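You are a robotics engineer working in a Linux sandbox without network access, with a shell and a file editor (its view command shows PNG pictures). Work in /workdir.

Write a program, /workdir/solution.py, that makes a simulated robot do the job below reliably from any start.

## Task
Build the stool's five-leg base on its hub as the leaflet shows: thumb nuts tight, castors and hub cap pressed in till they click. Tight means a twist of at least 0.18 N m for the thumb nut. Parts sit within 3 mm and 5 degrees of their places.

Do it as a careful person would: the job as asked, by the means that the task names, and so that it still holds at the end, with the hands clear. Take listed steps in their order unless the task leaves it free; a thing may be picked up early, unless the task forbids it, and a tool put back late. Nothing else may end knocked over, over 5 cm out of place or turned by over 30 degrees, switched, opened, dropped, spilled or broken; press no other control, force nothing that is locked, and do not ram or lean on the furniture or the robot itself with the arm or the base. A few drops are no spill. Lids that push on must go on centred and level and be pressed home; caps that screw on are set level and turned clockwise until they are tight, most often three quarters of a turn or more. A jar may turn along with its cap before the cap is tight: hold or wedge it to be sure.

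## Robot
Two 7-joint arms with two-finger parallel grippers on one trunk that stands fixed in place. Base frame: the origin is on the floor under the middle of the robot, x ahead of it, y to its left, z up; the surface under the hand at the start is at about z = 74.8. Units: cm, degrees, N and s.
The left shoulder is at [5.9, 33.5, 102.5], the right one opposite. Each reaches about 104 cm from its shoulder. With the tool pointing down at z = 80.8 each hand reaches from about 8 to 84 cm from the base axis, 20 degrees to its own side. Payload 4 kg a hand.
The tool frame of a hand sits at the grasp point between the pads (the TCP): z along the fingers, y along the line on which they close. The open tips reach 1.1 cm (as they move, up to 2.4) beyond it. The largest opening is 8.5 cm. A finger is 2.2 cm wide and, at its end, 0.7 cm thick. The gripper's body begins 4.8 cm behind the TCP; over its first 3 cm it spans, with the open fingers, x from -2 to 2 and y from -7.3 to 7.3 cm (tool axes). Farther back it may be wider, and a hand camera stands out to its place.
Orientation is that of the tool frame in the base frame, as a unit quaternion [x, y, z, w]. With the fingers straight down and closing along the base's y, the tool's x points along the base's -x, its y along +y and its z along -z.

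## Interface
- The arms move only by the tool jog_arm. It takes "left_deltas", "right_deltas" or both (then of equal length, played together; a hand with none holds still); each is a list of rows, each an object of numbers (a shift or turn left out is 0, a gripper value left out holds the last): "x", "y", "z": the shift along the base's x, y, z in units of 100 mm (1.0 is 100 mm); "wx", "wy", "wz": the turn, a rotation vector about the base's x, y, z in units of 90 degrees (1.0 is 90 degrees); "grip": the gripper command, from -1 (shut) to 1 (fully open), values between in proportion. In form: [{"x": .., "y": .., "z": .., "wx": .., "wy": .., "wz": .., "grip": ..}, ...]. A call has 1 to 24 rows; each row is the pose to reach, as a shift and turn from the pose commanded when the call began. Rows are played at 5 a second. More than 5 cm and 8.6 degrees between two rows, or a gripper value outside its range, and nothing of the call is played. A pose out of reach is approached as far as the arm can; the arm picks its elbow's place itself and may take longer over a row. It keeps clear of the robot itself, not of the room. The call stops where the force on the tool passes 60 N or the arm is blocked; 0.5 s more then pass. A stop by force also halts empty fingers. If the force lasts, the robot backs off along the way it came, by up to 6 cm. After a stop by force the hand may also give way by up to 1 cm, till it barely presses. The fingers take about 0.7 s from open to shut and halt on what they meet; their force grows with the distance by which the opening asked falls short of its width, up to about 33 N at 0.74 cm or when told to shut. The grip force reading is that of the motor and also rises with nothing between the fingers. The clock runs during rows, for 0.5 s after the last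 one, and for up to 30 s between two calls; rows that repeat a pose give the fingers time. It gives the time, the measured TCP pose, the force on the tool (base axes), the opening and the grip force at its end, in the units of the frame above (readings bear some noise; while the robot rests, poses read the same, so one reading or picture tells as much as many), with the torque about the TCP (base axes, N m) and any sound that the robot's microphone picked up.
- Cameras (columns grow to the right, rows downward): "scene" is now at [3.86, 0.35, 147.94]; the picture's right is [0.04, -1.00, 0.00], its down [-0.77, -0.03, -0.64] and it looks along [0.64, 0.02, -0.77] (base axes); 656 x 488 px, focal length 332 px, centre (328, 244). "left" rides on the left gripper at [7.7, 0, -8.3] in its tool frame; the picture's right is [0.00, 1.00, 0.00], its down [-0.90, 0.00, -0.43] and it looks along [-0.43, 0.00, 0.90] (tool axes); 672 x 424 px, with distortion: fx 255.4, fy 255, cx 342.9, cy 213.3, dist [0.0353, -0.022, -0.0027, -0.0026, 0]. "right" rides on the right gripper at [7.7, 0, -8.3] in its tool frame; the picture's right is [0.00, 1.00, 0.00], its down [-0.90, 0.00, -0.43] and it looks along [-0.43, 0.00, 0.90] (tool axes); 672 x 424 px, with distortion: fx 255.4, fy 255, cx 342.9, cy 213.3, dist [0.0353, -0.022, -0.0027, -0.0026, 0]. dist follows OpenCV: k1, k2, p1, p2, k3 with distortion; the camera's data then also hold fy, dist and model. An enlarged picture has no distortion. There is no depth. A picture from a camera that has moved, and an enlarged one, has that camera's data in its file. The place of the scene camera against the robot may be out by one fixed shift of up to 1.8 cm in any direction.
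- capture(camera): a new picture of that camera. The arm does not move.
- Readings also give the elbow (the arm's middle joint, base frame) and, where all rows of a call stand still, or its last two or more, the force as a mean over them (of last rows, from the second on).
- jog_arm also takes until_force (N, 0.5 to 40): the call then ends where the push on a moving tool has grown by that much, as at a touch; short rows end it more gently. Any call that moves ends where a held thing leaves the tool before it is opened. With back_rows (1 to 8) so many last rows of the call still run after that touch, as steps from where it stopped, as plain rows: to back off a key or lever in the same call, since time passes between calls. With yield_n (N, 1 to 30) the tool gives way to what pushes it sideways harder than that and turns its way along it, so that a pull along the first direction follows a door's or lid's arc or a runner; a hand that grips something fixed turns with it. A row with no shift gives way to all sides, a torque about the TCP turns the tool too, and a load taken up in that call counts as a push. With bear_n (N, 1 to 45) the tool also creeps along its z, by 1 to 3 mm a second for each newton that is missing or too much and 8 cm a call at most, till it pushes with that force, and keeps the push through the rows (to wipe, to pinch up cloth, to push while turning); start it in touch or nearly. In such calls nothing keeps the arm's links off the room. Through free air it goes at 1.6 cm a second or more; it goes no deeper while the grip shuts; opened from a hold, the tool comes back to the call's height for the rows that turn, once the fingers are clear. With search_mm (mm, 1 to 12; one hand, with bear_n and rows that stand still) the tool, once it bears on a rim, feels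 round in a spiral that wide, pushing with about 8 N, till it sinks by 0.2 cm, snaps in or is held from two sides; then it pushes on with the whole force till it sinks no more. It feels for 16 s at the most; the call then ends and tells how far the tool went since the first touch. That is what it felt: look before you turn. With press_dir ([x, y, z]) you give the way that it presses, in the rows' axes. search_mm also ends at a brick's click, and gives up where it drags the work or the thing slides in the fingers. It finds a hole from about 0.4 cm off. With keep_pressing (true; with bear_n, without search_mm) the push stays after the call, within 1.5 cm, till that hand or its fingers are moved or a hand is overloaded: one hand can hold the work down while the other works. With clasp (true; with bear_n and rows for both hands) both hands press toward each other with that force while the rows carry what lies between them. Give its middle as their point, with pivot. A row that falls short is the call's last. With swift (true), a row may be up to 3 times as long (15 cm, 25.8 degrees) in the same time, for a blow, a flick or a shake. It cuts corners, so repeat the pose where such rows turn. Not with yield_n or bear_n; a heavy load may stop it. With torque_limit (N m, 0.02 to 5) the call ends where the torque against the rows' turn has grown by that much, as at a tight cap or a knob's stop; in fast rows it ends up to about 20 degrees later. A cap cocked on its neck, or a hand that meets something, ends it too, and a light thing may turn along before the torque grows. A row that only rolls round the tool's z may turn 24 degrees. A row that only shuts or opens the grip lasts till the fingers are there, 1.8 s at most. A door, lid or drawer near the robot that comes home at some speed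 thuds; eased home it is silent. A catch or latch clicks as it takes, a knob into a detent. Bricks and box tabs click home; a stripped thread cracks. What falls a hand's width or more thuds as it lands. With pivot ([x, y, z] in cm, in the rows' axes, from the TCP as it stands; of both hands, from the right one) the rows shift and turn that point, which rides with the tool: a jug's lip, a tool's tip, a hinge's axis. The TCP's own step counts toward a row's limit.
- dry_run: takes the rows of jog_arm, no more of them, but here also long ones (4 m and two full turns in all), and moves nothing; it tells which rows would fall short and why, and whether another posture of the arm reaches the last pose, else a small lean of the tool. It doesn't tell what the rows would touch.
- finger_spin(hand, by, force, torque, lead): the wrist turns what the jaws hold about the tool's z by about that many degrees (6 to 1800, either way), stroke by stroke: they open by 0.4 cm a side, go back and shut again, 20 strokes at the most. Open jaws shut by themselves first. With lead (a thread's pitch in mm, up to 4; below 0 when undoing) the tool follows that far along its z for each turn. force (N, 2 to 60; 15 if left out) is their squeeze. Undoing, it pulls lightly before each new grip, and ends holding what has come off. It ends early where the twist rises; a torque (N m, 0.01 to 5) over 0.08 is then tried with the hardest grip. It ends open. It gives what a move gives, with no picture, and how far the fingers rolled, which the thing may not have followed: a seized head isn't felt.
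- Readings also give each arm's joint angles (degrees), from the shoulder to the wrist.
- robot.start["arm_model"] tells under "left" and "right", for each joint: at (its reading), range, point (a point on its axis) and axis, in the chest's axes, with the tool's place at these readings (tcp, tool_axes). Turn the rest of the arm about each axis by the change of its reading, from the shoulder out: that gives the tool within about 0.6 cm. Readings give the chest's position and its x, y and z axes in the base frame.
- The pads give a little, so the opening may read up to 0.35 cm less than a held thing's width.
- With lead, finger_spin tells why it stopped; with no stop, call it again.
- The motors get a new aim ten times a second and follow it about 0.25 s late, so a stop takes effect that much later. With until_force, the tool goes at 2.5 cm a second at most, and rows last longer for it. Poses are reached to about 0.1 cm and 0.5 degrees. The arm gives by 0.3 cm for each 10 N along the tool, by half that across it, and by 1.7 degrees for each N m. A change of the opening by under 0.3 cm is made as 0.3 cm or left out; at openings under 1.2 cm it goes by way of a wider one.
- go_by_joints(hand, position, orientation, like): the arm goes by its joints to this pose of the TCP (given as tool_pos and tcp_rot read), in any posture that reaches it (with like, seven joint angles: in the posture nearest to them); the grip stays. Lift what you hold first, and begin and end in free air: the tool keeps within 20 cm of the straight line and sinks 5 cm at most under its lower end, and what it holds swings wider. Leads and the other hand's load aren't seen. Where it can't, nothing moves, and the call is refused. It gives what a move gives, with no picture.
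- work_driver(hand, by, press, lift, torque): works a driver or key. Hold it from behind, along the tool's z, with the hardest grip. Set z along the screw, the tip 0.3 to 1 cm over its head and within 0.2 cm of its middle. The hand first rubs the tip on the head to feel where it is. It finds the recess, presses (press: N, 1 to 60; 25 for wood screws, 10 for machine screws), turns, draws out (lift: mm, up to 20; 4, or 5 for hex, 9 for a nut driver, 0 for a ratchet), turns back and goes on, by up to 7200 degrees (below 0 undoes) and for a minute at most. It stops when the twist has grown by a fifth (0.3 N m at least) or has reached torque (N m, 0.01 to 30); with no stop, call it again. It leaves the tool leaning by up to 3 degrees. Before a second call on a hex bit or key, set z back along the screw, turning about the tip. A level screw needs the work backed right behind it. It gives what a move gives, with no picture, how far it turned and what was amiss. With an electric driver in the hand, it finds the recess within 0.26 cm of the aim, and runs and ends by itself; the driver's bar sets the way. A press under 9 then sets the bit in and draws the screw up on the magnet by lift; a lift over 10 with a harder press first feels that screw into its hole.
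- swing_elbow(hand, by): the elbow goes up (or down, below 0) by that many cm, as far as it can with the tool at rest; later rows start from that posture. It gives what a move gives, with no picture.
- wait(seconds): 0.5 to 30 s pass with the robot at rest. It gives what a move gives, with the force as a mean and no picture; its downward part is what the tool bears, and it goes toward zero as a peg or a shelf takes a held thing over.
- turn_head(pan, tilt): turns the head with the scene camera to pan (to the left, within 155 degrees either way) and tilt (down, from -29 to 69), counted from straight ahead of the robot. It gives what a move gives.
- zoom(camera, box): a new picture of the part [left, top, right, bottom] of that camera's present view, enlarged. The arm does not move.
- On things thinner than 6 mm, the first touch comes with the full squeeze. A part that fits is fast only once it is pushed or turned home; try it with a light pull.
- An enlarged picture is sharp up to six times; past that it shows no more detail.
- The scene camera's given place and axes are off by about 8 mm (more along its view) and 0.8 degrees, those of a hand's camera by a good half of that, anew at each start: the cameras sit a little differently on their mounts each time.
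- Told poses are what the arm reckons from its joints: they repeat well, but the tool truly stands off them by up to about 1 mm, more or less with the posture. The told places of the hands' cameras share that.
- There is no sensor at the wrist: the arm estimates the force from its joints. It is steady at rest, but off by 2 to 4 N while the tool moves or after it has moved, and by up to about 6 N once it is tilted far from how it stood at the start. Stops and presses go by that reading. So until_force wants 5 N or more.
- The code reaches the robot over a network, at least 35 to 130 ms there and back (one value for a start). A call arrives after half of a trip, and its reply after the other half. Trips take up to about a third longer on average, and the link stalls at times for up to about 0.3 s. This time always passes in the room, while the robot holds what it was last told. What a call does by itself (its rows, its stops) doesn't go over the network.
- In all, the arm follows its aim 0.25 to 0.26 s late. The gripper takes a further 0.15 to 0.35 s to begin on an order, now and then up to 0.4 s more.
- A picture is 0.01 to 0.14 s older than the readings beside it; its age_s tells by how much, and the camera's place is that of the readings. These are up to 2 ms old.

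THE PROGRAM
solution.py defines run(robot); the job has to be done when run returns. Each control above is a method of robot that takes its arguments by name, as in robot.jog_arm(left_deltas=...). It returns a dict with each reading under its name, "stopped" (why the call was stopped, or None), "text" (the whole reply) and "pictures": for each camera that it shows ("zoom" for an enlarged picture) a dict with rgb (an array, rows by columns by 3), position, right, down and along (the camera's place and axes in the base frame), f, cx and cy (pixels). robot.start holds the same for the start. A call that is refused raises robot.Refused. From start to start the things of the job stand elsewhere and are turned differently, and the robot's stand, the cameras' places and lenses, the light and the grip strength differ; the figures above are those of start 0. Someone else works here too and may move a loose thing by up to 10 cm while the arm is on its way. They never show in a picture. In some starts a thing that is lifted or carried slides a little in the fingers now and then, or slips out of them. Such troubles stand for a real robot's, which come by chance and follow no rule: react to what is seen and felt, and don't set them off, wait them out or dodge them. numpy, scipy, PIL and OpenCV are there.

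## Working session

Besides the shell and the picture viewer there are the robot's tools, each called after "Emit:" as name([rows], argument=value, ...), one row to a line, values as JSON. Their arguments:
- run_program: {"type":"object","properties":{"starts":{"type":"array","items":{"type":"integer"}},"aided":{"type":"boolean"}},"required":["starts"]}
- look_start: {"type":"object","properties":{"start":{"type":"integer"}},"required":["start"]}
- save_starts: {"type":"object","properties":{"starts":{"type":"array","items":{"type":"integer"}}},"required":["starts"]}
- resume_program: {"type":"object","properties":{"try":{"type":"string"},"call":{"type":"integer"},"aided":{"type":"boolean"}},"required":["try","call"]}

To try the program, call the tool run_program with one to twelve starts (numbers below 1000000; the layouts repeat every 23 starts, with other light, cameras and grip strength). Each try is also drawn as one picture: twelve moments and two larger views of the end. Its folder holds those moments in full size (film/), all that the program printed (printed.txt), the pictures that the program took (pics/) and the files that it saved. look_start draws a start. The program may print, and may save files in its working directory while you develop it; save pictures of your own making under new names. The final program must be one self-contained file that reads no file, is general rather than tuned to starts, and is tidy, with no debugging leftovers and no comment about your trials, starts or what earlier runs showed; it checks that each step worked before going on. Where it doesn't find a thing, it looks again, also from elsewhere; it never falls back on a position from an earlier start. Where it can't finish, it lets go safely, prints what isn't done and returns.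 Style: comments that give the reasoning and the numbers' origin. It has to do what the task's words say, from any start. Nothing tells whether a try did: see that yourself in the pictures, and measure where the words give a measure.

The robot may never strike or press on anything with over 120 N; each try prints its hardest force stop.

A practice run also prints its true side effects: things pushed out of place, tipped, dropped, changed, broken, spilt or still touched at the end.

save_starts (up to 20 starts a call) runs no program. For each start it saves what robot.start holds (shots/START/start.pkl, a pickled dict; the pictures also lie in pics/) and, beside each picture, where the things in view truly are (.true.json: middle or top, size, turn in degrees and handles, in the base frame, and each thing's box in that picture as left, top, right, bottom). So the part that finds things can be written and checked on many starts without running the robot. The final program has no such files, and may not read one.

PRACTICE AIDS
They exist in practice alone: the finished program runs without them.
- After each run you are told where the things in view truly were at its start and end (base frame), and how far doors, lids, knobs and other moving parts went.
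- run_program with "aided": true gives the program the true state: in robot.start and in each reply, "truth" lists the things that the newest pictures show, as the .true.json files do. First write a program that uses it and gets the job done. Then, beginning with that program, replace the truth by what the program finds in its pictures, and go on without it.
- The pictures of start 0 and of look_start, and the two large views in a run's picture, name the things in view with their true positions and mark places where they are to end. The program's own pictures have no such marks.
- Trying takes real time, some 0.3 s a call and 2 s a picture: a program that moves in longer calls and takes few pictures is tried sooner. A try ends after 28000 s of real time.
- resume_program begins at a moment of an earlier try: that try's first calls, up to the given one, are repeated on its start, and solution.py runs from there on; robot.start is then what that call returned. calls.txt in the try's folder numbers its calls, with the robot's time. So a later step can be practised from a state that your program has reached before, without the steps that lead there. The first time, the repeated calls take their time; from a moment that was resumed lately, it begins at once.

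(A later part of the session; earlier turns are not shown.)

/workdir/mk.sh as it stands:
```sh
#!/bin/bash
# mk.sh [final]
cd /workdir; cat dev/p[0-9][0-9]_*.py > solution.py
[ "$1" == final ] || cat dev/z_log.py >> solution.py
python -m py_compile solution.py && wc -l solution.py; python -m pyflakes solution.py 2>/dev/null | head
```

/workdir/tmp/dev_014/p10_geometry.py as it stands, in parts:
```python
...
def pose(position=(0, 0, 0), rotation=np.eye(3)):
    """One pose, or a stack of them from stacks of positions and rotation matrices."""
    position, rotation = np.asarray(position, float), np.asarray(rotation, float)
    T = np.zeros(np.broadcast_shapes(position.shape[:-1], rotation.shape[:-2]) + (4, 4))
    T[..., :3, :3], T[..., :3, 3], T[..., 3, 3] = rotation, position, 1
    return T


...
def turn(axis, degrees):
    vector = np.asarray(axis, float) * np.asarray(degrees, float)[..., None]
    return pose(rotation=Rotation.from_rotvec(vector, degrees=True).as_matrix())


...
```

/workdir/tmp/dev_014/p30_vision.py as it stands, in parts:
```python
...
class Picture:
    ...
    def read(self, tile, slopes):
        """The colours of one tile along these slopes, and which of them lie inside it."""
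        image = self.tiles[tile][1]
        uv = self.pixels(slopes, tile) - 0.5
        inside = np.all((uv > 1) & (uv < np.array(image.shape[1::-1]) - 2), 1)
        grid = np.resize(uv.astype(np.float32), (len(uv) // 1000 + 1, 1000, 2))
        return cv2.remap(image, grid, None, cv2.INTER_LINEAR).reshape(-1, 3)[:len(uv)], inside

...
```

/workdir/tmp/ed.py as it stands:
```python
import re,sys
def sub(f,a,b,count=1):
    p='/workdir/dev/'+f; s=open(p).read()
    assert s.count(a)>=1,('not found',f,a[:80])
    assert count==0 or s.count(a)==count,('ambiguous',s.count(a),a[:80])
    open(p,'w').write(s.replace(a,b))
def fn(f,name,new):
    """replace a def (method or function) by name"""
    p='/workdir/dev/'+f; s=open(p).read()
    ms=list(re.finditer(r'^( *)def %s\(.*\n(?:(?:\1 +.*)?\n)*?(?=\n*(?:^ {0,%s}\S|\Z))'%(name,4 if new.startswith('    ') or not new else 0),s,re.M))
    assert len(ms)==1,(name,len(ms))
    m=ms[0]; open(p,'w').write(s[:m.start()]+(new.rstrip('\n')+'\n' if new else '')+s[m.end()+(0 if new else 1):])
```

Emit:
run_program(starts=[10,33,0,4,8,7,1,3,6], aided=true)

```text
start 10: the program crashed; ended at 17 s after 13 calls; force stops 0; side effects: none; picture: runs/016_start10/film.png
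truly, at the start (base frame, cm): stool leg middle [43.3, 27.9, 75.2], turned -90.0 degrees; stool leg middle [50.2, 33.9, 75.2], turned -102.0 degrees; stool leg middle [54.6, 19.3, 75.2], turned -3.0 degrees; stool leg middle [62.6, 32.2, 75.2], turned 73.0 degrees; stool leg middle [82.7, 39.7, 75.2], turned 8.0 degrees; clamp ring middle [51.6, -35.9, 76.2], turned -64.0 degrees; thumb nut middle [47.7, -15.7, 75.2], turned 152.0 degrees; stool castor middle [49.7, 7.5, 77.4], turned 104.0 degrees; thumb nut middle [70.5, -14.1, 75.2], turned 107.0 degrees; stool castor middle [67.2, -37.4, 77.0], turned 34.0 degrees; thumb nut middle [81.4, -22.3, 75.2], turned -88.0 degrees; stool castor middle [58.5, -9.2, 77.4], turned 53.0 degrees; thumb nut middle [86.2, -35.5, 75.2], turned 37.0 degrees; stool castor middle [48.9, -1.9, 77.4], turned -152.0 degrees; thumb nut middle [67.3, -28.9, 76.0], turned 160.0 degrees; stool castor middle [67.6, -20.9, 76.9], turned -116.0 degrees
truly, at the end (base frame, cm): stool leg middle [43.3, 27.9, 75.2], turned -90.0 degrees; stool leg middle [50.2, 33.9, 75.2], turned -102.0 degrees; stool leg middle [54.6, 19.3, 75.2], turned -3.0 degrees; stool leg middle [62.6, 32.2, 75.2], turned 73.0 degrees; stool leg middle [82.7, 39.7, 75.2], turned 8.0 degrees; clamp ring middle [51.6, -35.9, 76.2], turned -64.0 degrees; thumb nut middle [47.7, -15.7, 75.2], turned 152.0 degrees; stool castor middle [49.7, 7.5, 77.4], turned 104.0 degrees; thumb nut middle [70.5, -14.1, 75.2], turned 107.0 degrees; stool castor middle [67.2, -37.4, 77.0], turned 34.0 degrees; thumb nut middle [81.4, -22.3, 75.2], turned -88.0 degrees; stool castor middle [58.5, -9.2, 77.4], turned 53.0 degrees; thumb nut middle [86.2, -35.5, 75.2], turned 37.0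 degrees; stool castor middle [48.9, -1.9, 77.4], turned -152.0 degrees; thumb nut middle [67.3, -28.9, 76.0], turned 160.0 degrees; stool castor middle [67.6, -20.9, 76.9], turned -116.0 degrees
Traceback (most recent call last):
  File "solution.py", line 2077, in run
    try: _run(robot)
         ~~~~^^^^^^^
  File "solution.py", line 1980, in run
    job.build()
    ~~~~~~~~~^^
  File "solution.py", line 1965, in build
    if not any(self.attempt(self.get_ready, pan) for pan in (0, -15, 15)):
           ~~~^^^^^^^^^^^^^^^^^^^^^^^^^^^^^^^^^^^^^^^^^^^^^^^^^^^^^^^^^^^
  File "solution.py", line 1965, in <genexpr>
    if not any(self.attempt(self.get_ready, pan) for pan in (0, -15, 15)):
               ~~~~~~~~~~~~^^^^^^^^^^^^^^^^^^^^^
  File "solution.py", line 1958, in attempt
    action(*arguments)
    ~~~~~~^^^^^^^^^^^^
  File "solution.py", line 1706, in get_ready
    self.read_table(picture)
    ~~~~~~~~~~~~~~~^^^^^^^^^
  File "solution.py", line 2004, in g
    r = f(self, *a, **k)
  File "solution.py", line 1632, in read_table
    self.scene.search(picture, FIXTURES, middle, 70)
    ~~~~~~~~~~~~~~~~~^^^^^^^^^^^^^^^^^^^^^^^^^^^^^^^
  File "solution.py", line 856, in search
    thing = self.identify(picture, grid[at], [k for k, s in zip(missing, strength) if s[at] > 0.5 * strongest[at]])
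  File "solution.py", line 824, in identify
    guesses = {kind: self.guesses(picture, kind, seed) for kind in kinds}
                     ~~~~~~~~~~~~^^^^^^^^^^^^^^^^^^^^^
  File "solution.py", line 769, in guesses
    scores[(kind.tilt(poses) > 13) | (np.abs(heading(poses[..., :3, 0])) > 40)] = -np.inf
            ~~~~~~~~~^^^^^^^
  File "solution.py", line 599, in tilt
    return angle_between(T[..., 2, :3], self.nearest_rest(T))
                                        ~~~~~~~~~~~~~~~~~^^^
  File "solution.py", line 604, in nearest_rest
    around = turn(EZ, heading(up) * self.round)[..., :3, :3]
             ~~~~^^^^^^^^^^^^^^^^^^^^^^^^^^^^^^
  File "solution.py", line 52, in turn
    return pose(rotation=Rotation.from_rotvec(vector, degrees=True).as_matrix())
                         ~~~~~~~~~~~~~~~~~~~~^^^^^^^^^^^^^^^^^^^^^^
  File "scipy/spatial/transform/_rotation.pyx", line 1280, in scipy.spatial.transform._rotation.Rotation.from_rotvec
ValueError: Expected `rot_vec` to have shape (3,) or (N, 3), got (36, 160, 3)

start 33: the program crashed; ended at 16 s after 13 calls; force stops 0; side effects: none; picture: runs/016_start33/film.png
truly, at the start (base frame, cm): stool leg middle [43.3, 27.9, 75.2], turned -90.0 degrees; stool leg middle [50.2, 33.9, 75.2], turned -102.0 degrees; stool leg middle [54.6, 19.3, 75.2], turned -3.0 degrees; stool leg middle [62.6, 32.2, 75.2], turned 73.0 degrees; stool leg middle [82.7, 39.7, 75.2], turned 8.0 degrees; clamp ring middle [51.6, -35.9, 76.2], turned -64.0 degrees; thumb nut middle [47.7, -15.7, 75.2], turned 152.0 degrees; stool castor middle [49.7, 7.5, 77.4], turned 104.0 degrees; thumb nut middle [70.5, -14.1, 75.2], turned 107.0 degrees; stool castor middle [67.2, -37.4, 77.0], turned 34.0 degrees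; thumb nut middle [81.4, -22.3, 75.2], turned -88.0 degrees; stool castor middle [58.5, -9.2, 77.4], turned 53.0 degrees; thumb nut middle [86.2, -35.5, 75.2], turned 37.0 degrees; stool castor middle [48.9, -1.9, 77.4], turned -152.0 degrees; thumb nut middle [67.3, -28.9, 76.0], turned 160.0 degrees; stool castor middle [67.6, -20.9, 76.9], turned -116.0 degrees
truly, at the end (base frame, cm): stool leg middle [43.3, 27.9, 75.2], turned -90.0 degrees; stool leg middle [50.2, 33.9, 75.2], turned -102.0 degrees; stool leg middle [54.6, 19.3, 75.2], turned -3.0 degrees; stool leg middle [62.6, 32.2, 75.2], turned 73.0 degrees; stool leg middle [82.7, 39.7, 75.2], turned 8.0 degrees; clamp ring middle [51.6, -35.9, 76.2], turned -64.0 degrees; thumb nut middle [47.7, -15.7, 75.2], turned 152.0 degrees; stool castor middle [49.7, 7.5, 77.4], turned 104.0 degrees; thumb nut middle [70.5, -14.1, 75.2], turned 107.0 degrees; stool castor middle [67.2, -37.4, 77.0], turned 34.0 degrees; thumb nut middle [81.4, -22.3, 75.2], turned -88.0 degrees; stool castor middle [58.5, -9.2, 77.4], turned 53.0 degrees; thumb nut middle [86.2, -35.5, 75.2], turned 37.0 degrees; stool castor middle [48.9, -1.9, 77.4], turned -152.0 degrees; thumb nut middle [67.3, -28.9, 76.0], turned 160.0 degrees; stool castor middle [67.6, -20.9, 76.9], turned -116.0 degrees
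Traceback (most recent call last):
  File "solution.py", line 2077, in run
    try: _run(robot)
         ~~~~^^^^^^^
  File "solution.py", line 1980, in run
    job.build()
    ~~~~~~~~~^^
  File "solution.py", line 1965, in build
    if not any(self.attempt(self.get_ready, pan) for pan in (0, -15, 15)):
           ~~~^^^^^^^^^^^^^^^^^^^^^^^^^^^^^^^^^^^^^^^^^^^^^^^^^^^^^^^^^^^
  File "solution.py", line 1965, in <genexpr>
    if not any(self.attempt(self.get_ready, pan) for pan in (0, -15, 15)):
               ~~~~~~~~~~~~^^^^^^^^^^^^^^^^^^^^^
  File "solution.py", line 1958, in attempt
    action(*arguments)
    ~~~~~~^^^^^^^^^^^^
  File "solution.py", line 1706, in get_ready
    self.read_table(picture)
    ~~~~~~~~~~~~~~~^^^^^^^^^
  File "solution.py", line 2004, in g
    r = f(self, *a, **k)
  File "solution.py", line 1632, in read_table
    self.scene.search(picture, FIXTURES, middle, 70)
    ~~~~~~~~~~~~~~~~~^^^^^^^^^^^^^^^^^^^^^^^^^^^^^^^
  File "solution.py", line 856, in search
    thing = self.identify(picture, grid[at], [k for k, s in zip(missing, strength) if s[at] > 0.5 * strongest[at]])
  File "solution.py", line 824, in identify
    guesses = {kind: self.guesses(picture, kind, seed) for kind in kinds}
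                     ~~~~~~~~~~~~^^^^^^^^^^^^^^^^^^^^^
  File "solution.py", line 769, in guesses
    scores[(kind.tilt(poses) > 13) | (np.abs(heading(poses[..., :3, 0])) > 40)] = -np.inf
            ~~~~~~~~~^^^^^^^
  File "solution.py", line 599, in tilt
    return angle_between(T[..., 2, :3], self.nearest_rest(T))
                                        ~~~~~~~~~~~~~~~~~^^^
  File "solution.py", line 604, in nearest_rest
    around = turn(EZ, heading(up) * self.round)[..., :3, :3]
             ~~~~^^^^^^^^^^^^^^^^^^^^^^^^^^^^^^
  File "solution.py", line 52, in turn
    return pose(rotation=Rotation.from_rotvec(vector, degrees=True).as_matrix())
                         ~~~~~~~~~~~~~~~~~~~~^^^^^^^^^^^^^^^^^^^^^^
  File "scipy/spatial/transform/_rotation.pyx", line 1280, in scipy.spatial.transform._rotation.Rotation.from_rotvec
ValueError: Expected `rot_vec` to have shape (3,) or (N, 3), got (36, 160, 3)

start 0: the program crashed; ended at 16 s after 13 calls; force stops 0; side effects: none; picture: runs/016_start0/film.png
truly, at the start (base frame, cm): stool leg middle [46.6, 23.7, 75.2], turned 179.0 degrees; stool leg middle [35.6, 41.8, 75.2], turned -84.0 degrees; stool leg middle [48.9, 37.1, 75.2], turned -82.0 degrees; stool leg middle [56.9, 41.2, 75.2], turned -83.0 degrees; stool leg middle [74.1, 36.5, 75.2], turned 31.0 degrees; clamp ring middle [41.1, -34.4, 76.2], turned -70.0 degrees; thumb nut middle [70.1, -2.1, 75.2], turned 72.0 degrees; stool castor middle [62.6, -10.0, 76.2], turned 124.0 degrees; thumb nut middle [54.3, -30.2, 76.0], turned 26.0 degrees; stool castor middle [48.6, -15.0, 76.4], turned 178.0 degrees; thumb nut middle [56.9, -35.8, 76.0], turned -86.0 degrees; stool castor middle [56.6, 11.8, 77.4], turned -139.0 degrees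; thumb nut middle [80.4, -31.5, 75.2], turned 94.0 degrees; stool castor middle [56.6, -19.3, 78.1], turned -90.0 degrees; thumb nut middle [60.1, -43.9, 75.1], turned -52.0 degrees; stool castor middle [72.7, -22.9, 76.2], turned 70.0 degrees
truly, at the end (base frame, cm): stool leg middle [46.6, 23.7, 75.2], turned 179.0 degrees; stool leg middle [35.6, 41.8, 75.2], turned -84.0 degrees; stool leg middle [48.9, 37.1, 75.2], turned -82.0 degrees; stool leg middle [56.9, 41.2, 75.2], turned -83.0 degrees; stool leg middle [74.1, 36.5, 75.2], turned 31.0 degrees; clamp ring middle [41.1, -34.4, 76.2], turned -70.0 degrees; thumb nut middle [70.1, -2.1, 75.2], turned 72.0 degrees; stool castor middle [62.6, -10.0, 76.2], turned 124.0 degrees; thumb nut middle [54.3, -30.2, 76.0], turned 26.0 degrees; stool castor middle [48.6, -15.0, 76.4], turned 178.0 degrees; thumb nut middle [56.9, -35.8, 76.0], turned -86.0 degrees; stool castor middle [56.6, 11.8, 77.4], turned -139.0 degrees; thumb nut middle [80.4, -31.5, 75.2], turned 94.0 degrees; stool castor middle [56.6, -19.3, 78.1], turned -90.0 degrees; thumb nut middle [60.1, -43.9, 75.1], turned -52.0 degrees; stool castor middle [72.7, -22.9, 76.2], turned 70.0 degrees
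Traceback (most recent call last):
  File "solution.py", line 2077, in run
    try: _run(robot)
         ~~~~^^^^^^^
  File "solution.py", line 1980, in run
    job.build()
    ~~~~~~~~~^^
  File "solution.py", line 1965, in build
    if not any(self.attempt(self.get_ready, pan) for pan in (0, -15, 15)):
           ~~~^^^^^^^^^^^^^^^^^^^^^^^^^^^^^^^^^^^^^^^^^^^^^^^^^^^^^^^^^^^
  File "solution.py", line 1965, in <genexpr>
    if not any(self.attempt(self.get_ready, pan) for pan in (0, -15, 15)):
               ~~~~~~~~~~~~^^^^^^^^^^^^^^^^^^^^^
  File "solution.py", line 1958, in attempt
    action(*arguments)
    ~~~~~~^^^^^^^^^^^^
  File "solution.py", line 1706, in get_ready
    self.read_table(picture)
    ~~~~~~~~~~~~~~~^^^^^^^^^
  File "solution.py", line 2004, in g
    r = f(self, *a, **k)
  File "solution.py", line 1632, in read_table
    self.scene.search(picture, FIXTURES, middle, 70)
    ~~~~~~~~~~~~~~~~~^^^^^^^^^^^^^^^^^^^^^^^^^^^^^^^
  File "solution.py", line 856, in search
    thing = self.identify(picture, grid[at], [k for k, s in zip(missing, strength) if s[at] > 0.5 * strongest[at]])
  File "solution.py", line 824, in identify
    guesses = {kind: self.guesses(picture, kind, seed) for kind in kinds}
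                     ~~~~~~~~~~~~^^^^^^^^^^^^^^^^^^^^^
  File "solution.py", line 769, in guesses
    scores[(kind.tilt(poses) > 13) | (np.abs(heading(poses[..., :3, 0])) > 40)] = -np.inf
            ~~~~~~~~~^^^^^^^
  File "solution.py", line 599, in tilt
    return angle_between(T[..., 2, :3], self.nearest_rest(T))
                                        ~~~~~~~~~~~~~~~~~^^^
  File "solution.py", line 604, in nearest_rest
    around = turn(EZ, heading(up) * self.round)[..., :3, :3]
             ~~~~^^^^^^^^^^^^^^^^^^^^^^^^^^^^^^
  File "solution.py", line 52, in turn
    return pose(rotation=Rotation.from_rotvec(vector, degrees=True).as_matrix())
                         ~~~~~~~~~~~~~~~~~~~~^^^^^^^^^^^^^^^^^^^^^^
  File "scipy/spatial/transform/_rotation.pyx", line 1280, in scipy.spatial.transform._rotation.Rotation.from_rotvec
ValueError: Expected `rot_vec` to have shape (3,) or (N, 3), got (36, 160, 3)

start 4: the program crashed; ended at 19 s after 14 calls; force stops 0; side effects: none; picture: runs/016_start4/film.png
truly, at the start (base frame, cm): stool leg middle [40.5, 51.0, 75.2], turned 75.0 degrees; stool leg middle [45.3, 32.9, 75.2], turned -92.0 degrees; stool leg middle [56.0, 40.3, 75.2], turned 73.0 degrees; stool leg middle [67.1, 32.5, 75.2], turned -56.0 degrees; stool leg middle [76.5, 52.1, 75.2], turned -56.0 degrees; clamp ring middle [47.0, -25.3, 76.2], turned -93.0 degrees; thumb nut middle [87.5, -17.6, 75.2], turned 1.0 degrees; stool castor middle [72.8, -7.2, 76.2], turned 24.0 degrees; thumb nut middle [70.6, -30.5, 76.0], turned 173.0 degrees; stool castor middle [57.4, -0.8, 77.4], turned -111.0 degrees; thumb nut middle [53.4, -9.9, 75.3], turned -31.0 degrees; stool castor middle [62.7, -24.2, 77.0], turned -60.0 degrees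; thumb nut middle [68.9, -39.2, 75.2], turned 152.0 degrees; stool castor middle [44.5, -7.1, 76.2], turned -160.0 degrees; thumb nut middle [65.0, -30.3, 76.0], turned 177.0 degrees; stool castor middle [72.6, 18.4, 76.2], turned 39.0 degrees
truly, at the end (base frame, cm): stool leg middle [40.5, 51.0, 75.2], turned 75.0 degrees; stool leg middle [45.3, 32.9, 75.2], turned -92.0 degrees; stool leg middle [56.0, 40.3, 75.2], turned 73.0 degrees; stool leg middle [67.1, 32.5, 75.2], turned -56.0 degrees; stool leg middle [76.5, 52.1, 75.2], turned -56.0 degrees; clamp ring middle [47.0, -25.3, 76.2], turned -93.0 degrees; thumb nut middle [87.5, -17.6, 75.2], turned 1.0 degrees; stool castor middle [72.8, -7.2, 76.2], turned 24.0 degrees; thumb nut middle [70.6, -30.5, 76.0], turned 173.0 degrees; stool castor middle [57.4, -0.8, 77.4], turned -111.0 degrees; thumb nut middle [53.4, -9.9, 75.3], turned -31.0 degrees; stool castor middle [62.7, -24.2, 77.0], turned -60.0 degrees; thumb nut middle [68.9, -39.2, 75.2], turned 152.0 degrees; stool castor middle [44.5, -7.1, 76.2], turned -160.0 degrees; thumb nut middle [65.0, -30.3, 76.0], turned 177.0 degrees; stool castor middle [72.6, 18.4, 76.2], turned 39.0 degrees
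Traceback (most recent call last):
  File "solution.py", line 2077, in run
    try: _run(robot)
         ~~~~^^^^^^^
  File "solution.py", line 1980, in run
    job.build()
    ~~~~~~~~~^^
  File "solution.py", line 1965, in build
    if not any(self.attempt(self.get_ready, pan) for pan in (0, -15, 15)):
           ~~~^^^^^^^^^^^^^^^^^^^^^^^^^^^^^^^^^^^^^^^^^^^^^^^^^^^^^^^^^^^
  File "solution.py", line 1965, in <genexpr>
    if not any(self.attempt(self.get_ready, pan) for pan in (0, -15, 15)):
               ~~~~~~~~~~~~^^^^^^^^^^^^^^^^^^^^^
  File "solution.py", line 1958, in attempt
    action(*arguments)
    ~~~~~~^^^^^^^^^^^^
  File "solution.py", line 1706, in get_ready
    self.read_table(picture)
    ~~~~~~~~~~~~~~~^^^^^^^^^
  File "solution.py", line 2004, in g
    r = f(self, *a, **k)
  File "solution.py", line 1632, in read_table
    self.scene.search(picture, FIXTURES, middle, 70)
    ~~~~~~~~~~~~~~~~~^^^^^^^^^^^^^^^^^^^^^^^^^^^^^^^
  File "solution.py", line 856, in search
    thing = self.identify(picture, grid[at], [k for k, s in zip(missing, strength) if s[at] > 0.5 * strongest[at]])
  File "solution.py", line 824, in identify
    guesses = {kind: self.guesses(picture, kind, seed) for kind in kinds}
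                     ~~~~~~~~~~~~^^^^^^^^^^^^^^^^^^^^^
  File "solution.py", line 769, in guesses
    scores[(kind.tilt(poses) > 13) | (np.abs(heading(poses[..., :3, 0])) > 40)] = -np.inf
            ~~~~~~~~~^^^^^^^
  File "solution.py", line 599, in tilt
    return angle_between(T[..., 2, :3], self.nearest_rest(T))
                                        ~~~~~~~~~~~~~~~~~^^^
  File "solution.py", line 604, in nearest_rest
    around = turn(EZ, heading(up) * self.round)[..., :3, :3]
             ~~~~^^^^^^^^^^^^^^^^^^^^^^^^^^^^^^
  File "solution.py", line 52, in turn
    return pose(rotation=Rotation.from_rotvec(vector, degrees=True).as_matrix())
                         ~~~~~~~~~~~~~~~~~~~~^^^^^^^^^^^^^^^^^^^^^^
  File "scipy/spatial/transform/_rotation.pyx", line 1280, in scipy.spatial.transform._rotation.Rotation.from_rotvec
ValueError: Expected `rot_vec` to have shape (3,) or (N, 3), got (36, 160, 3)

start 8: the program crashed; ended at 18 s after 13 calls; force stops 0; side effects: none; picture: runs/016_start8/film.png
truly, at the start (base frame, cm): stool leg middle [37.2, 29.9, 75.2], turned -85.0 degrees; stool leg middle [44.1, 36.0, 75.2], turned -93.0 degrees; stool leg middle [55.0, 37.2, 75.2], turned -86.0 degrees; stool leg middle [62.6, 37.2, 75.2], turned -87.0 degrees; stool leg middle [64.4, 21.1, 75.2], turned 23.0 degrees; clamp ring middle [41.3, -35.2, 76.2], turned -65.0 degrees; thumb nut middle [43.5, -53.4, 75.2], turned -93.0 degrees; stool castor middle [49.2, -14.1, 77.4], turned -59.0 degrees; thumb nut middle [37.6, -16.7, 75.2], turned 84.0 degrees; stool castor middle [66.9, -12.4, 76.8], turned 57.0 degrees; thumb nut middle [62.8, -31.3, 76.0], turned -127.0 degrees; stool castor middle [41.2, -4.2, 77.4], turned 14.0 degrees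; thumb nut middle [54.4, -50.0, 75.2], turned 100.0 degrees; stool castor middle [55.9, -30.6, 77.0], turned -176.0 degrees; thumb nut middle [73.0, -0.7, 75.2], turned 115.0 degrees; stool castor middle [61.6, 0.3, 77.4], turned -73.0 degrees
truly, at the end (base frame, cm): stool leg middle [37.2, 29.9, 75.2], turned -85.0 degrees; stool leg middle [44.1, 36.0, 75.2], turned -93.0 degrees; stool leg middle [55.0, 37.2, 75.2], turned -86.0 degrees; stool leg middle [62.6, 37.2, 75.2], turned -87.0 degrees; stool leg middle [64.4, 21.1, 75.2], turned 23.0 degrees; clamp ring middle [41.3, -35.2, 76.2], turned -65.0 degrees; thumb nut middle [43.5, -53.4, 75.2], turned -93.0 degrees; stool castor middle [49.2, -14.1, 77.4], turned -59.0 degrees; thumb nut middle [37.6, -16.7, 75.2], turned 84.0 degrees; stool castor middle [66.9, -12.4, 76.8], turned 57.0 degrees; thumb nut middle [62.8, -31.3, 76.0], turned -127.0 degrees; stool castor middle [41.2, -4.2, 77.4], turned 14.0 degrees; thumb nut middle [54.4, -50.0, 75.2], turned 100.0 degrees; stool castor middle [55.9, -30.6, 77.0], turned -176.0 degrees; thumb nut middle [73.0, -0.7, 75.2], turned 115.0 degrees; stool castor middle [61.6, 0.3, 77.4], turned -73.0 degrees
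Traceback (most recent call last):
  File "solution.py", line 2077, in run
    try: _run(robot)
         ~~~~^^^^^^^
  File "solution.py", line 1980, in run
    job.build()
    ~~~~~~~~~^^
  File "solution.py", line 1965, in build
    if not any(self.attempt(self.get_ready, pan) for pan in (0, -15, 15)):
           ~~~^^^^^^^^^^^^^^^^^^^^^^^^^^^^^^^^^^^^^^^^^^^^^^^^^^^^^^^^^^^
  File "solution.py", line 1965, in <genexpr>
    if not any(self.attempt(self.get_ready, pan) for pan in (0, -15, 15)):
               ~~~~~~~~~~~~^^^^^^^^^^^^^^^^^^^^^
  File "solution.py", line 1958, in attempt
    action(*arguments)
    ~~~~~~^^^^^^^^^^^^
  File "solution.py", line 1706, in get_ready
    self.read_table(picture)
    ~~~~~~~~~~~~~~~^^^^^^^^^
  File "solution.py", line 2004, in g
    r = f(self, *a, **k)
  File "solution.py", line 1632, in read_table
    self.scene.search(picture, FIXTURES, middle, 70)
    ~~~~~~~~~~~~~~~~~^^^^^^^^^^^^^^^^^^^^^^^^^^^^^^^
  File "solution.py", line 856, in search
    thing = self.identify(picture, grid[at], [k for k, s in zip(missing, strength) if s[at] > 0.5 * strongest[at]])
  File "solution.py", line 824, in identify
    guesses = {kind: self.guesses(picture, kind, seed) for kind in kinds}
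                     ~~~~~~~~~~~~^^^^^^^^^^^^^^^^^^^^^
  File "solution.py", line 769, in guesses
    scores[(kind.tilt(poses) > 13) | (np.abs(heading(poses[..., :3, 0])) > 40)] = -np.inf
            ~~~~~~~~~^^^^^^^
  File "solution.py", line 599, in tilt
    return angle_between(T[..., 2, :3], self.nearest_rest(T))
                                        ~~~~~~~~~~~~~~~~~^^^
  File "solution.py", line 604, in nearest_rest
    around = turn(EZ, heading(up) * self.round)[..., :3, :3]
             ~~~~^^^^^^^^^^^^^^^^^^^^^^^^^^^^^^
  File "solution.py", line 52, in turn
    return pose(rotation=Rotation.from_rotvec(vector, degrees=True).as_matrix())
                         ~~~~~~~~~~~~~~~~~~~~^^^^^^^^^^^^^^^^^^^^^^
  File "scipy/spatial/transform/_rotation.pyx", line 1280, in scipy.spatial.transform._rotation.Rotation.from_rotvec
ValueError: Expected `rot_vec` to have shape (3,) or (N, 3), got (36, 160, 3)

start 7: the program crashed; ended at 16 s after 12 calls; force stops 0; side effects: none; picture: runs/016_start7/film.png
truly, at the start (base frame, cm): stool leg middle [44.6, 33.7, 75.2], turned 76.0 degrees; stool leg middle [51.8, 51.0, 75.2], turned -89.0 degrees; stool leg middle [57.0, 47.8, 75.2], turned -92.0 degrees; stool leg middle [65.7, 52.3, 75.2], turned -114.0 degrees; stool leg middle [78.4, 54.6, 75.2], turned -128.0 degrees; clamp ring middle [51.9, -21.3, 76.2], turned -72.0 degrees; thumb nut middle [66.7, -33.4, 75.2], turned 166.0 degrees; stool castor middle [69.8, 9.3, 77.4], turned -30.0 degrees; thumb nut middle [73.7, -36.3, 75.2], turned -157.0 degrees; stool castor middle [43.5, 14.2, 77.3], turned -136.0 degrees; thumb nut middle [45.0, -1.0, 75.2], turned -75.0 degrees; stool castor middle [75.5, -15.2, 77.0], turned 124.0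 degrees; thumb nut middle [63.9, -27.2, 76.0], turned 123.0 degrees; stool castor middle [68.6, 23.9, 77.4], turned 167.0 degrees; thumb nut middle [71.6, -0.5, 75.2], turned -118.0 degrees; stool castor middle [79.4, -4.0, 76.4], turned 21.0 degrees
truly, at the end (base frame, cm): stool leg middle [44.6, 33.7, 75.2], turned 76.0 degrees; stool leg middle [51.8, 51.0, 75.2], turned -89.0 degrees; stool leg middle [57.0, 47.8, 75.2], turned -92.0 degrees; stool leg middle [65.7, 52.3, 75.2], turned -114.0 degrees; stool leg middle [78.4, 54.6, 75.2], turned -128.0 degrees; clamp ring middle [51.9, -21.3, 76.2], turned -72.0 degrees; thumb nut middle [66.7, -33.4, 75.2], turned 166.0 degrees; stool castor middle [69.8, 9.3, 77.4], turned -30.0 degrees; thumb nut middle [73.7, -36.3, 75.2], turned -157.0 degrees; stool castor middle [43.5, 14.2, 77.3], turned -136.0 degrees; thumb nut middle [45.0, -1.0, 75.2], turned -75.0 degrees; stool castor middle [75.5, -15.2, 77.0], turned 124.0 degrees; thumb nut middle [63.9, -27.2, 76.0], turned 123.0 degrees; stool castor middle [68.6, 23.9, 77.4], turned 167.0 degrees; thumb nut middle [71.6, -0.5, 75.2], turned -118.0 degrees; stool castor middle [79.4, -4.0, 76.4], turned 21.0 degrees
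Traceback (most recent call last):
  File "solution.py", line 2077, in run
    try: _run(robot)
         ~~~~^^^^^^^
  File "solution.py", line 1980, in run
    job.build()
    ~~~~~~~~~^^
  File "solution.py", line 1965, in build
    if not any(self.attempt(self.get_ready, pan) for pan in (0, -15, 15)):
           ~~~^^^^^^^^^^^^^^^^^^^^^^^^^^^^^^^^^^^^^^^^^^^^^^^^^^^^^^^^^^^
  File "solution.py", line 1965, in <genexpr>
    if not any(self.attempt(self.get_ready, pan) for pan in (0, -15, 15)):
               ~~~~~~~~~~~~^^^^^^^^^^^^^^^^^^^^^
  File "solution.py", line 1958, in attempt
    action(*arguments)
    ~~~~~~^^^^^^^^^^^^
  File "solution.py", line 1706, in get_ready
    self.read_table(picture)
    ~~~~~~~~~~~~~~~^^^^^^^^^
  File "solution.py", line 2004, in g
    r = f(self, *a, **k)
  File "solution.py", line 1632, in read_table
    self.scene.search(picture, FIXTURES, middle, 70)
    ~~~~~~~~~~~~~~~~~^^^^^^^^^^^^^^^^^^^^^^^^^^^^^^^
  File "solution.py", line 856, in search
    thing = self.identify(picture, grid[at], [k for k, s in zip(missing, strength) if s[at] > 0.5 * strongest[at]])
  File "solution.py", line 824, in identify
    guesses = {kind: self.guesses(picture, kind, seed) for kind in kinds}
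                     ~~~~~~~~~~~~^^^^^^^^^^^^^^^^^^^^^
  File "solution.py", line 769, in guesses
    scores[(kind.tilt(poses) > 13) | (np.abs(heading(poses[..., :3, 0])) > 40)] = -np.inf
            ~~~~~~~~~^^^^^^^
  File "solution.py", line 599, in tilt
    return angle_between(T[..., 2, :3], self.nearest_rest(T))
                                        ~~~~~~~~~~~~~~~~~^^^
  File "solution.py", line 604, in nearest_rest
    around = turn(EZ, heading(up) * self.round)[..., :3, :3]
             ~~~~^^^^^^^^^^^^^^^^^^^^^^^^^^^^^^
  File "solution.py", line 52, in turn
    return pose(rotation=Rotation.from_rotvec(vector, degrees=True).as_matrix())
                         ~~~~~~~~~~~~~~~~~~~~^^^^^^^^^^^^^^^^^^^^^^
  File "scipy/spatial/transform/_rotation.pyx", line 1280, in scipy.spatial.transform._rotation.Rotation.from_rotvec
ValueError: Expected `rot_vec` to have shape (3,) or (N, 3), got (36, 160, 3)

start 1: the program crashed; ended at 19 s after 14 calls; force stops 0; side effects: none; picture: runs/016_start1/film.png
truly, at the start (base frame, cm): stool leg middle [36.2, 25.6, 75.2], turned 51.0 degrees; stool leg middle [39.8, 10.2, 75.2], turned -160.0 degrees; stool leg middle [47.9, 27.2, 75.2], turned -77.0 degrees; stool leg middle [66.0, 8.0, 75.2], turned 106.0 degrees; stool leg middle [63.6, 24.9, 75.2], turned 17.0 degrees; clamp ring middle [44.9, -43.4, 76.2], turned -63.0 degrees; thumb nut middle [68.1, -47.1, 76.0], turned 22.0 degrees; stool castor middle [41.2, -3.2, 77.4], turned -58.0 degrees; thumb nut middle [43.9, -21.3, 75.2], turned 49.0 degrees; stool castor middle [69.7, -7.7, 77.0], turned 138.0 degrees; thumb nut middle [55.3, -59.3, 75.2], turned -46.0 degrees; stool castor middle [46.4, -14.8, 77.4], turned -165.0 degrees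; thumb nut middle [58.9, -49.0, 76.0], turned 99.0 degrees; stool castor middle [56.2, 2.5, 77.4], turned -119.0 degrees; thumb nut middle [38.7, -26.9, 76.0], turned -121.0 degrees; stool castor middle [59.6, -8.8, 77.4], turned -153.0 degrees
truly, at the end (base frame, cm): stool leg middle [36.2, 25.6, 75.2], turned 51.0 degrees; stool leg middle [39.8, 10.2, 75.2], turned -160.0 degrees; stool leg middle [47.9, 27.2, 75.2], turned -77.0 degrees; stool leg middle [66.0, 8.0, 75.2], turned 106.0 degrees; stool leg middle [63.6, 24.9, 75.2], turned 17.0 degrees; clamp ring middle [44.9, -43.4, 76.2], turned -63.0 degrees; thumb nut middle [68.1, -47.1, 76.0], turned 22.0 degrees; stool castor middle [41.2, -3.2, 77.4], turned -58.0 degrees; thumb nut middle [43.9, -21.3, 75.2], turned 49.0 degrees; stool castor middle [69.7, -7.7, 77.0], turned 138.0 degrees; thumb nut middle [55.3, -59.3, 75.2], turned -46.0 degrees; stool castor middle [46.4, -14.8, 77.4], turned -165.0 degrees; thumb nut middle [58.9, -49.0, 76.0], turned 99.0 degrees; stool castor middle [56.2, 2.5, 77.4], turned -119.0 degrees; thumb nut middle [38.7, -26.9, 76.0], turned -121.0 degrees; stool castor middle [59.6, -8.8, 77.4], turned -153.0 degrees
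Traceback (most recent call last):
  File "solution.py", line 2077, in run
    try: _run(robot)
         ~~~~^^^^^^^
  File "solution.py", line 1980, in run
    job.build()
    ~~~~~~~~~^^
  File "solution.py", line 1965, in build
    if not any(self.attempt(self.get_ready, pan) for pan in (0, -15, 15)):
           ~~~^^^^^^^^^^^^^^^^^^^^^^^^^^^^^^^^^^^^^^^^^^^^^^^^^^^^^^^^^^^
  File "solution.py", line 1965, in <genexpr>
    if not any(self.attempt(self.get_ready, pan) for pan in (0, -15, 15)):
               ~~~~~~~~~~~~^^^^^^^^^^^^^^^^^^^^^
  File "solution.py", line 1958, in attempt
    action(*arguments)
    ~~~~~~^^^^^^^^^^^^
  File "solution.py", line 1706, in get_ready
    self.read_table(picture)
    ~~~~~~~~~~~~~~~^^^^^^^^^
  File "solution.py", line 2004, in g
    r = f(self, *a, **k)
  File "solution.py", line 1632, in read_table
    self.scene.search(picture, FIXTURES, middle, 70)
    ~~~~~~~~~~~~~~~~~^^^^^^^^^^^^^^^^^^^^^^^^^^^^^^^
  File "solution.py", line 856, in search
    thing = self.identify(picture, grid[at], [k for k, s in zip(missing, strength) if s[at] > 0.5 * strongest[at]])
  File "solution.py", line 824, in identify
    guesses = {kind: self.guesses(picture, kind, seed) for kind in kinds}
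                     ~~~~~~~~~~~~^^^^^^^^^^^^^^^^^^^^^
  File "solution.py", line 769, in guesses
    scores[(kind.tilt(poses) > 13) | (np.abs(heading(poses[..., :3, 0])) > 40)] = -np.inf
            ~~~~~~~~~^^^^^^^
  File "solution.py", line 599, in tilt
    return angle_between(T[..., 2, :3], self.nearest_rest(T))
                                        ~~~~~~~~~~~~~~~~~^^^
  File "solution.py", line 604, in nearest_rest
    around = turn(EZ, heading(up) * self.round)[..., :3, :3]
             ~~~~^^^^^^^^^^^^^^^^^^^^^^^^^^^^^^
  File "solution.py", line 52, in turn
    return pose(rotation=Rotation.from_rotvec(vector, degrees=True).as_matrix())
                         ~~~~~~~~~~~~~~~~~~~~^^^^^^^^^^^^^^^^^^^^^^
  File "scipy/spatial/transform/_rotation.pyx", line 1280, in scipy.spatial.transform._rotation.Rotation.from_rotvec
ValueError: Expected `rot_vec` to have shape (3,) or (N, 3), got (36, 160, 3)

start 3: the program crashed; ended at 14 s after 12 calls; force stops 0; side effects: none; picture: runs/016_start3/film.png
truly, at the start (base frame, cm): stool leg middle [37.3, 27.7, 75.2], turned 92.0 degrees; stool leg middle [43.5, 33.4, 75.2], turned -86.0 degrees; stool leg middle [64.9, 46.6, 75.2], turned 104.0 degrees; stool leg middle [56.6, 28.9, 75.2], turned -35.0 degrees; stool leg middle [73.5, 34.0, 75.2], turned -90.0 degrees; clamp ring middle [42.2, -34.1, 76.2], turned -70.0 degrees; thumb nut middle [69.2, -30.2, 76.0], turned -108.0 degrees; stool castor middle [34.8, -15.6, 76.8], turned -127.0 degrees; thumb nut middle [68.4, -39.5, 76.0], turned 102.0 degrees; stool castor middle [41.5, 1.4, 77.4], turned -42.0 degrees; thumb nut middle [72.2, 3.5, 75.2], turned 101.0 degrees; stool castor middle [43.6, 10.8, 77.4], turned -78.0 degrees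; thumb nut middle [81.1, -21.3, 75.2], turned -130.0 degrees; stool castor middle [65.1, -11.0, 76.2], turned -20.0 degrees; thumb nut middle [72.6, -16.4, 75.2], turned 81.0 degrees; stool castor middle [47.6, -9.9, 77.4], turned -124.0 degrees
truly, at the end (base frame, cm): stool leg middle [37.3, 27.7, 75.2], turned 92.0 degrees; stool leg middle [43.5, 33.4, 75.2], turned -86.0 degrees; stool leg middle [64.9, 46.6, 75.2], turned 104.0 degrees; stool leg middle [56.6, 28.9, 75.2], turned -35.0 degrees; stool leg middle [73.5, 34.0, 75.2], turned -90.0 degrees; clamp ring middle [42.2, -34.1, 76.2], turned -70.0 degrees; thumb nut middle [69.2, -30.2, 76.0], turned -108.0 degrees; stool castor middle [34.8, -15.6, 76.8], turned -127.0 degrees; thumb nut middle [68.4, -39.5, 76.0], turned 102.0 degrees; stool castor middle [41.5, 1.4, 77.4], turned -42.0 degrees; thumb nut middle [72.2, 3.5, 75.2], turned 101.0 degrees; stool castor middle [43.6, 10.8, 77.4], turned -78.0 degrees; thumb nut middle [81.1, -21.3, 75.2], turned -130.0 degrees; stool castor middle [65.1, -11.0, 76.2], turned -20.0 degrees; thumb nut middle [72.6, -16.4, 75.2], turned 81.0 degrees; stool castor middle [47.6, -9.9, 77.4], turned -124.0 degrees
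Traceback (most recent call last):
  File "solution.py", line 2077, in run
    try: _run(robot)
         ~~~~^^^^^^^
  File "solution.py", line 1980, in run
    job.build()
    ~~~~~~~~~^^
  File "solution.py", line 1965, in build
    if not any(self.attempt(self.get_ready, pan) for pan in (0, -15, 15)):
           ~~~^^^^^^^^^^^^^^^^^^^^^^^^^^^^^^^^^^^^^^^^^^^^^^^^^^^^^^^^^^^
  File "solution.py", line 1965, in <genexpr>
    if not any(self.attempt(self.get_ready, pan) for pan in (0, -15, 15)):
               ~~~~~~~~~~~~^^^^^^^^^^^^^^^^^^^^^
  File "solution.py", line 1958, in attempt
    action(*arguments)
    ~~~~~~^^^^^^^^^^^^
  File "solution.py", line 1706, in get_ready
    self.read_table(picture)
    ~~~~~~~~~~~~~~~^^^^^^^^^
  File "solution.py", line 2004, in g
    r = f(self, *a, **k)
  File "solution.py", line 1632, in read_table
    self.scene.search(picture, FIXTURES, middle, 70)
    ~~~~~~~~~~~~~~~~~^^^^^^^^^^^^^^^^^^^^^^^^^^^^^^^
  File "solution.py", line 856, in search
    thing = self.identify(picture, grid[at], [k for k, s in zip(missing, strength) if s[at] > 0.5 * strongest[at]])
  File "solution.py", line 824, in identify
    guesses = {kind: self.guesses(picture, kind, seed) for kind in kinds}
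                     ~~~~~~~~~~~~^^^^^^^^^^^^^^^^^^^^^
  File "solution.py", line 769, in guesses
    scores[(kind.tilt(poses) > 13) | (np.abs(heading(poses[..., :3, 0])) > 40)] = -np.inf
            ~~~~~~~~~^^^^^^^
  File "solution.py", line 599, in tilt
    return angle_between(T[..., 2, :3], self.nearest_rest(T))
                                        ~~~~~~~~~~~~~~~~~^^^
  File "solution.py", line 604, in nearest_rest
    around = turn(EZ, heading(up) * self.round)[..., :3, :3]
             ~~~~^^^^^^^^^^^^^^^^^^^^^^^^^^^^^^
  File "solution.py", line 52, in turn
    return pose(rotation=Rotation.from_rotvec(vector, degrees=True).as_matrix())
                         ~~~~~~~~~~~~~~~~~~~~^^^^^^^^^^^^^^^^^^^^^^
  File "scipy/spatial/transform/_rotation.pyx", line 1280, in scipy.spatial.transform._rotation.Rotation.from_rotvec
ValueError: Expected `rot_vec` to have shape (3,) or (N, 3), got (36, 160, 3)

start 6: the program crashed; ended at 17 s after 13 calls; force stops 0; side effects: none; picture: runs/016_start6/film.png
truly, at the start (base frame, cm): stool leg middle [31.3, 25.7, 75.2], turned -91.0 degrees; stool leg middle [38.3, 31.8, 75.2], turned -77.0 degrees; stool leg middle [45.2, 34.6, 75.2], turned -93.0 degrees; stool leg middle [59.1, 32.3, 75.2], turned 102.0 degrees; stool leg middle [61.9, 13.6, 75.2], turned -105.0 degrees; clamp ring middle [36.9, -38.6, 76.2], turned -69.0 degrees; thumb nut middle [61.0, -18.1, 75.2], turned 68.0 degrees; stool castor middle [54.6, -11.5, 77.4], turned 76.0 degrees; thumb nut middle [67.4, -23.0, 75.2], turned -162.0 degrees; stool castor middle [29.1, -16.4, 76.2], turned -45.0 degrees; thumb nut middle [64.9, -9.4, 75.2], turned -79.0 degrees; stool castor middle [51.9, -49.7, 76.2], turned 155.0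 degrees; thumb nut middle [80.1, -24.5, 75.2], turned 16.0 degrees; stool castor middle [43.4, -12.3, 77.4], turned 111.0 degrees; thumb nut middle [79.6, -31.4, 75.2], turned -123.0 degrees; stool castor middle [42.2, -20.2, 76.2], turned -134.0 degrees
truly, at the end (base frame, cm): stool leg middle [31.3, 25.7, 75.2], turned -91.0 degrees; stool leg middle [38.3, 31.8, 75.2], turned -77.0 degrees; stool leg middle [45.2, 34.6, 75.2], turned -93.0 degrees; stool leg middle [59.1, 32.3, 75.2], turned 102.0 degrees; stool leg middle [61.9, 13.6, 75.2], turned -105.0 degrees; clamp ring middle [36.9, -38.6, 76.2], turned -69.0 degrees; thumb nut middle [61.0, -18.1, 75.2], turned 68.0 degrees; stool castor middle [54.6, -11.5, 77.4], turned 76.0 degrees; thumb nut middle [67.4, -23.0, 75.2], turned -162.0 degrees; stool castor middle [29.1, -16.4, 76.2], turned -45.0 degrees; thumb nut middle [64.9, -9.4, 75.2], turned -79.0 degrees; stool castor middle [51.9, -49.7, 76.2], turned 155.0 degrees; thumb nut middle [80.1, -24.5, 75.2], turned 16.0 degrees; stool castor middle [43.4, -12.3, 77.4], turned 111.0 degrees; thumb nut middle [79.6, -31.4, 75.2], turned -123.0 degrees; stool castor middle [42.2, -20.2, 76.2], turned -134.0 degrees
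Traceback (most recent call last):
  File "solution.py", line 2077, in run
    try: _run(robot)
         ~~~~^^^^^^^
  File "solution.py", line 1980, in run
    job.build()
    ~~~~~~~~~^^
  File "solution.py", line 1965, in build
    if not any(self.attempt(self.get_ready, pan) for pan in (0, -15, 15)):
           ~~~^^^^^^^^^^^^^^^^^^^^^^^^^^^^^^^^^^^^^^^^^^^^^^^^^^^^^^^^^^^
  File "solution.py", line 1965, in <genexpr>
    if not any(self.attempt(self.get_ready, pan) for pan in (0, -15, 15)):
               ~~~~~~~~~~~~^^^^^^^^^^^^^^^^^^^^^
  File "solution.py", line 1958, in attempt
    action(*arguments)
    ~~~~~~^^^^^^^^^^^^
  File "solution.py", line 1706, in get_ready
    self.read_table(picture)
    ~~~~~~~~~~~~~~~^^^^^^^^^
  File "solution.py", line 2004, in g
    r = f(self, *a, **k)
  File "solution.py", line 1632, in read_table
    self.scene.search(picture, FIXTURES, middle, 70)
    ~~~~~~~~~~~~~~~~~^^^^^^^^^^^^^^^^^^^^^^^^^^^^^^^
  File "solution.py", line 856, in search
    thing = self.identify(picture, grid[at], [k for k, s in zip(missing, strength) if s[at] > 0.5 * strongest[at]])
  File "solution.py", line 824, in identify
    guesses = {kind: self.guesses(picture, kind, seed) for kind in kinds}
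                     ~~~~~~~~~~~~^^^^^^^^^^^^^^^^^^^^^
  File "solution.py", line 769, in guesses
    scores[(kind.tilt(poses) > 13) | (np.abs(heading(poses[..., :3, 0])) > 40)] = -np.inf
            ~~~~~~~~~^^^^^^^
  File "solution.py", line 599, in tilt
    return angle_between(T[..., 2, :3], self.nearest_rest(T))
                                        ~~~~~~~~~~~~~~~~~^^^
  File "solution.py", line 604, in nearest_rest
    around = turn(EZ, heading(up) * self.round)[..., :3, :3]
             ~~~~^^^^^^^^^^^^^^^^^^^^^^^^^^^^^^
  File "solution.py", line 52, in turn
    return pose(rotation=Rotation.from_rotvec(vector, degrees=True).as_matrix())
                         ~~~~~~~~~~~~~~~~~~~~^^^^^^^^^^^^^^^^^^^^^^
  File "scipy/spatial/transform/_rotation.pyx", line 1280, in scipy.spatial.transform._rotation.Rotation.from_rotvec
ValueError: Expected `rot_vec` to have shape (3,) or (N, 3), got (36, 160, 3)
```

```bash
cd /workdir; cat > tmp/e.py <<'E'
exec(open('/workdir/tmp/ed.py').read())
fn('p10_geometry.py','turn','''def turn(axis, degrees):
    vectors = np.asarray(axis, float) * np.asarray(degrees, float)[..., None]
    matrices = Rotation.from_rotvec(vectors.reshape(-1, 3), degrees=True).as_matrix()
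    return pose(rotation=matrices.reshape(vectors.shape + (3,)))
''')
E
python tmp/e.py; ./mk.sh; cat tmp/t6.py; cp tmp/sv*.pkl /tmp/; time timeout 560 python tmp/t6.py 0 4 7 8 10 1 2>&1 | cut -c1-200 | tail -40
```

```text
2082 solution.py
import os; os.environ['OPENBLAS_NUM_THREADS']='1'
exec(open('/workdir/dev/lab.py').read())
cv2.setNumThreads(1)
def one(s):
    t0=time.time(); S,pic,tr,sc=survey0(s)
    fx=' '.join('%s %s %.0f c%.1f e%.2f'%(t.kind.name,t.pose[:2,3].round(0),heading(t.pose[:3,0]),t.colour,t.edges) for t in sc.things if t.fixed)
    pickle.dump(([(t.kind.name,t.pose,t.edges) for t in sc.things],sc.table,pic.balance),open(f'tmp/sv{s}.pkl','wb'))
    mont([top(sc,pic,c=(65,0),half=(40,65))],f'tmp/top{s}.png',1,1)
    return f'{s} t{time.time()-t0:.0f} n{len(sc.loose())} '+fx+''.join('\n     '+o for o in compare(sc,tr))
from multiprocessing import Pool
for r in Pool(2).imap(one,[int(a) for a in sys.argv[1:]] or range(12)): print(r)
0 t10 n17 hub [51.  4.] 0 c2.8 e0.51 kit [ 52. -21.] 0 c2.3 e0.62 leaflet [78.  4.] 0 c0.7 e0.50
     thumb nut@[54.3, -30.2, 76.0] d[ 0.7 -0.5  0. ] tilt 65/0 dy 0 c3.0 e0.85
4 t11 n17 hub [56. 10.] -1 c2.8 e0.47 kit [ 57. -14.] -1 c2.3 e0.72 leaflet [82. 13.] -1 c0.9 e0.62
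7 t9 n17 kit [62. -9.] -0 c2.3 e0.71 hub [61. 15.] 0 c2.7 e0.49 leaflet [84. 25.] -5 c0.9 e0.72
8 t10 n17 kit [ 52. -25.] 1 c2.3 e0.54 hub [50.  1.] 3 c2.7 e0.37 leaflet [78.  2.] 2 c0.8 e0.55
10 t10 n17 kit [ 62. -26.] -1 c2.2 e0.59 hub [61. -1.] -1 c2.6 e0.30 leaflet [81.  9.] 0 c1.1 e0.49
1 t10 n17 kit [ 53. -31.] 0 c2.4 e0.45 hub [52. -5.] 1 c2.5 e0.30 leaflet [80. -7.] 0 c0.8 e0.51
     clamp ring@[44.9, -43.4, 76.2] d[-0.6  0.7  0.9] tilt 7/7 dy 0 c2.6 e0.60
     thumb nut@[43.9, -21.3, 75.2] d[ 0.7 -0.2  0. ] tilt 65/0 dy 0 c3.0 e0.85
real	0m31.773s
user	0m59.469s
sys	0m0.880s
```

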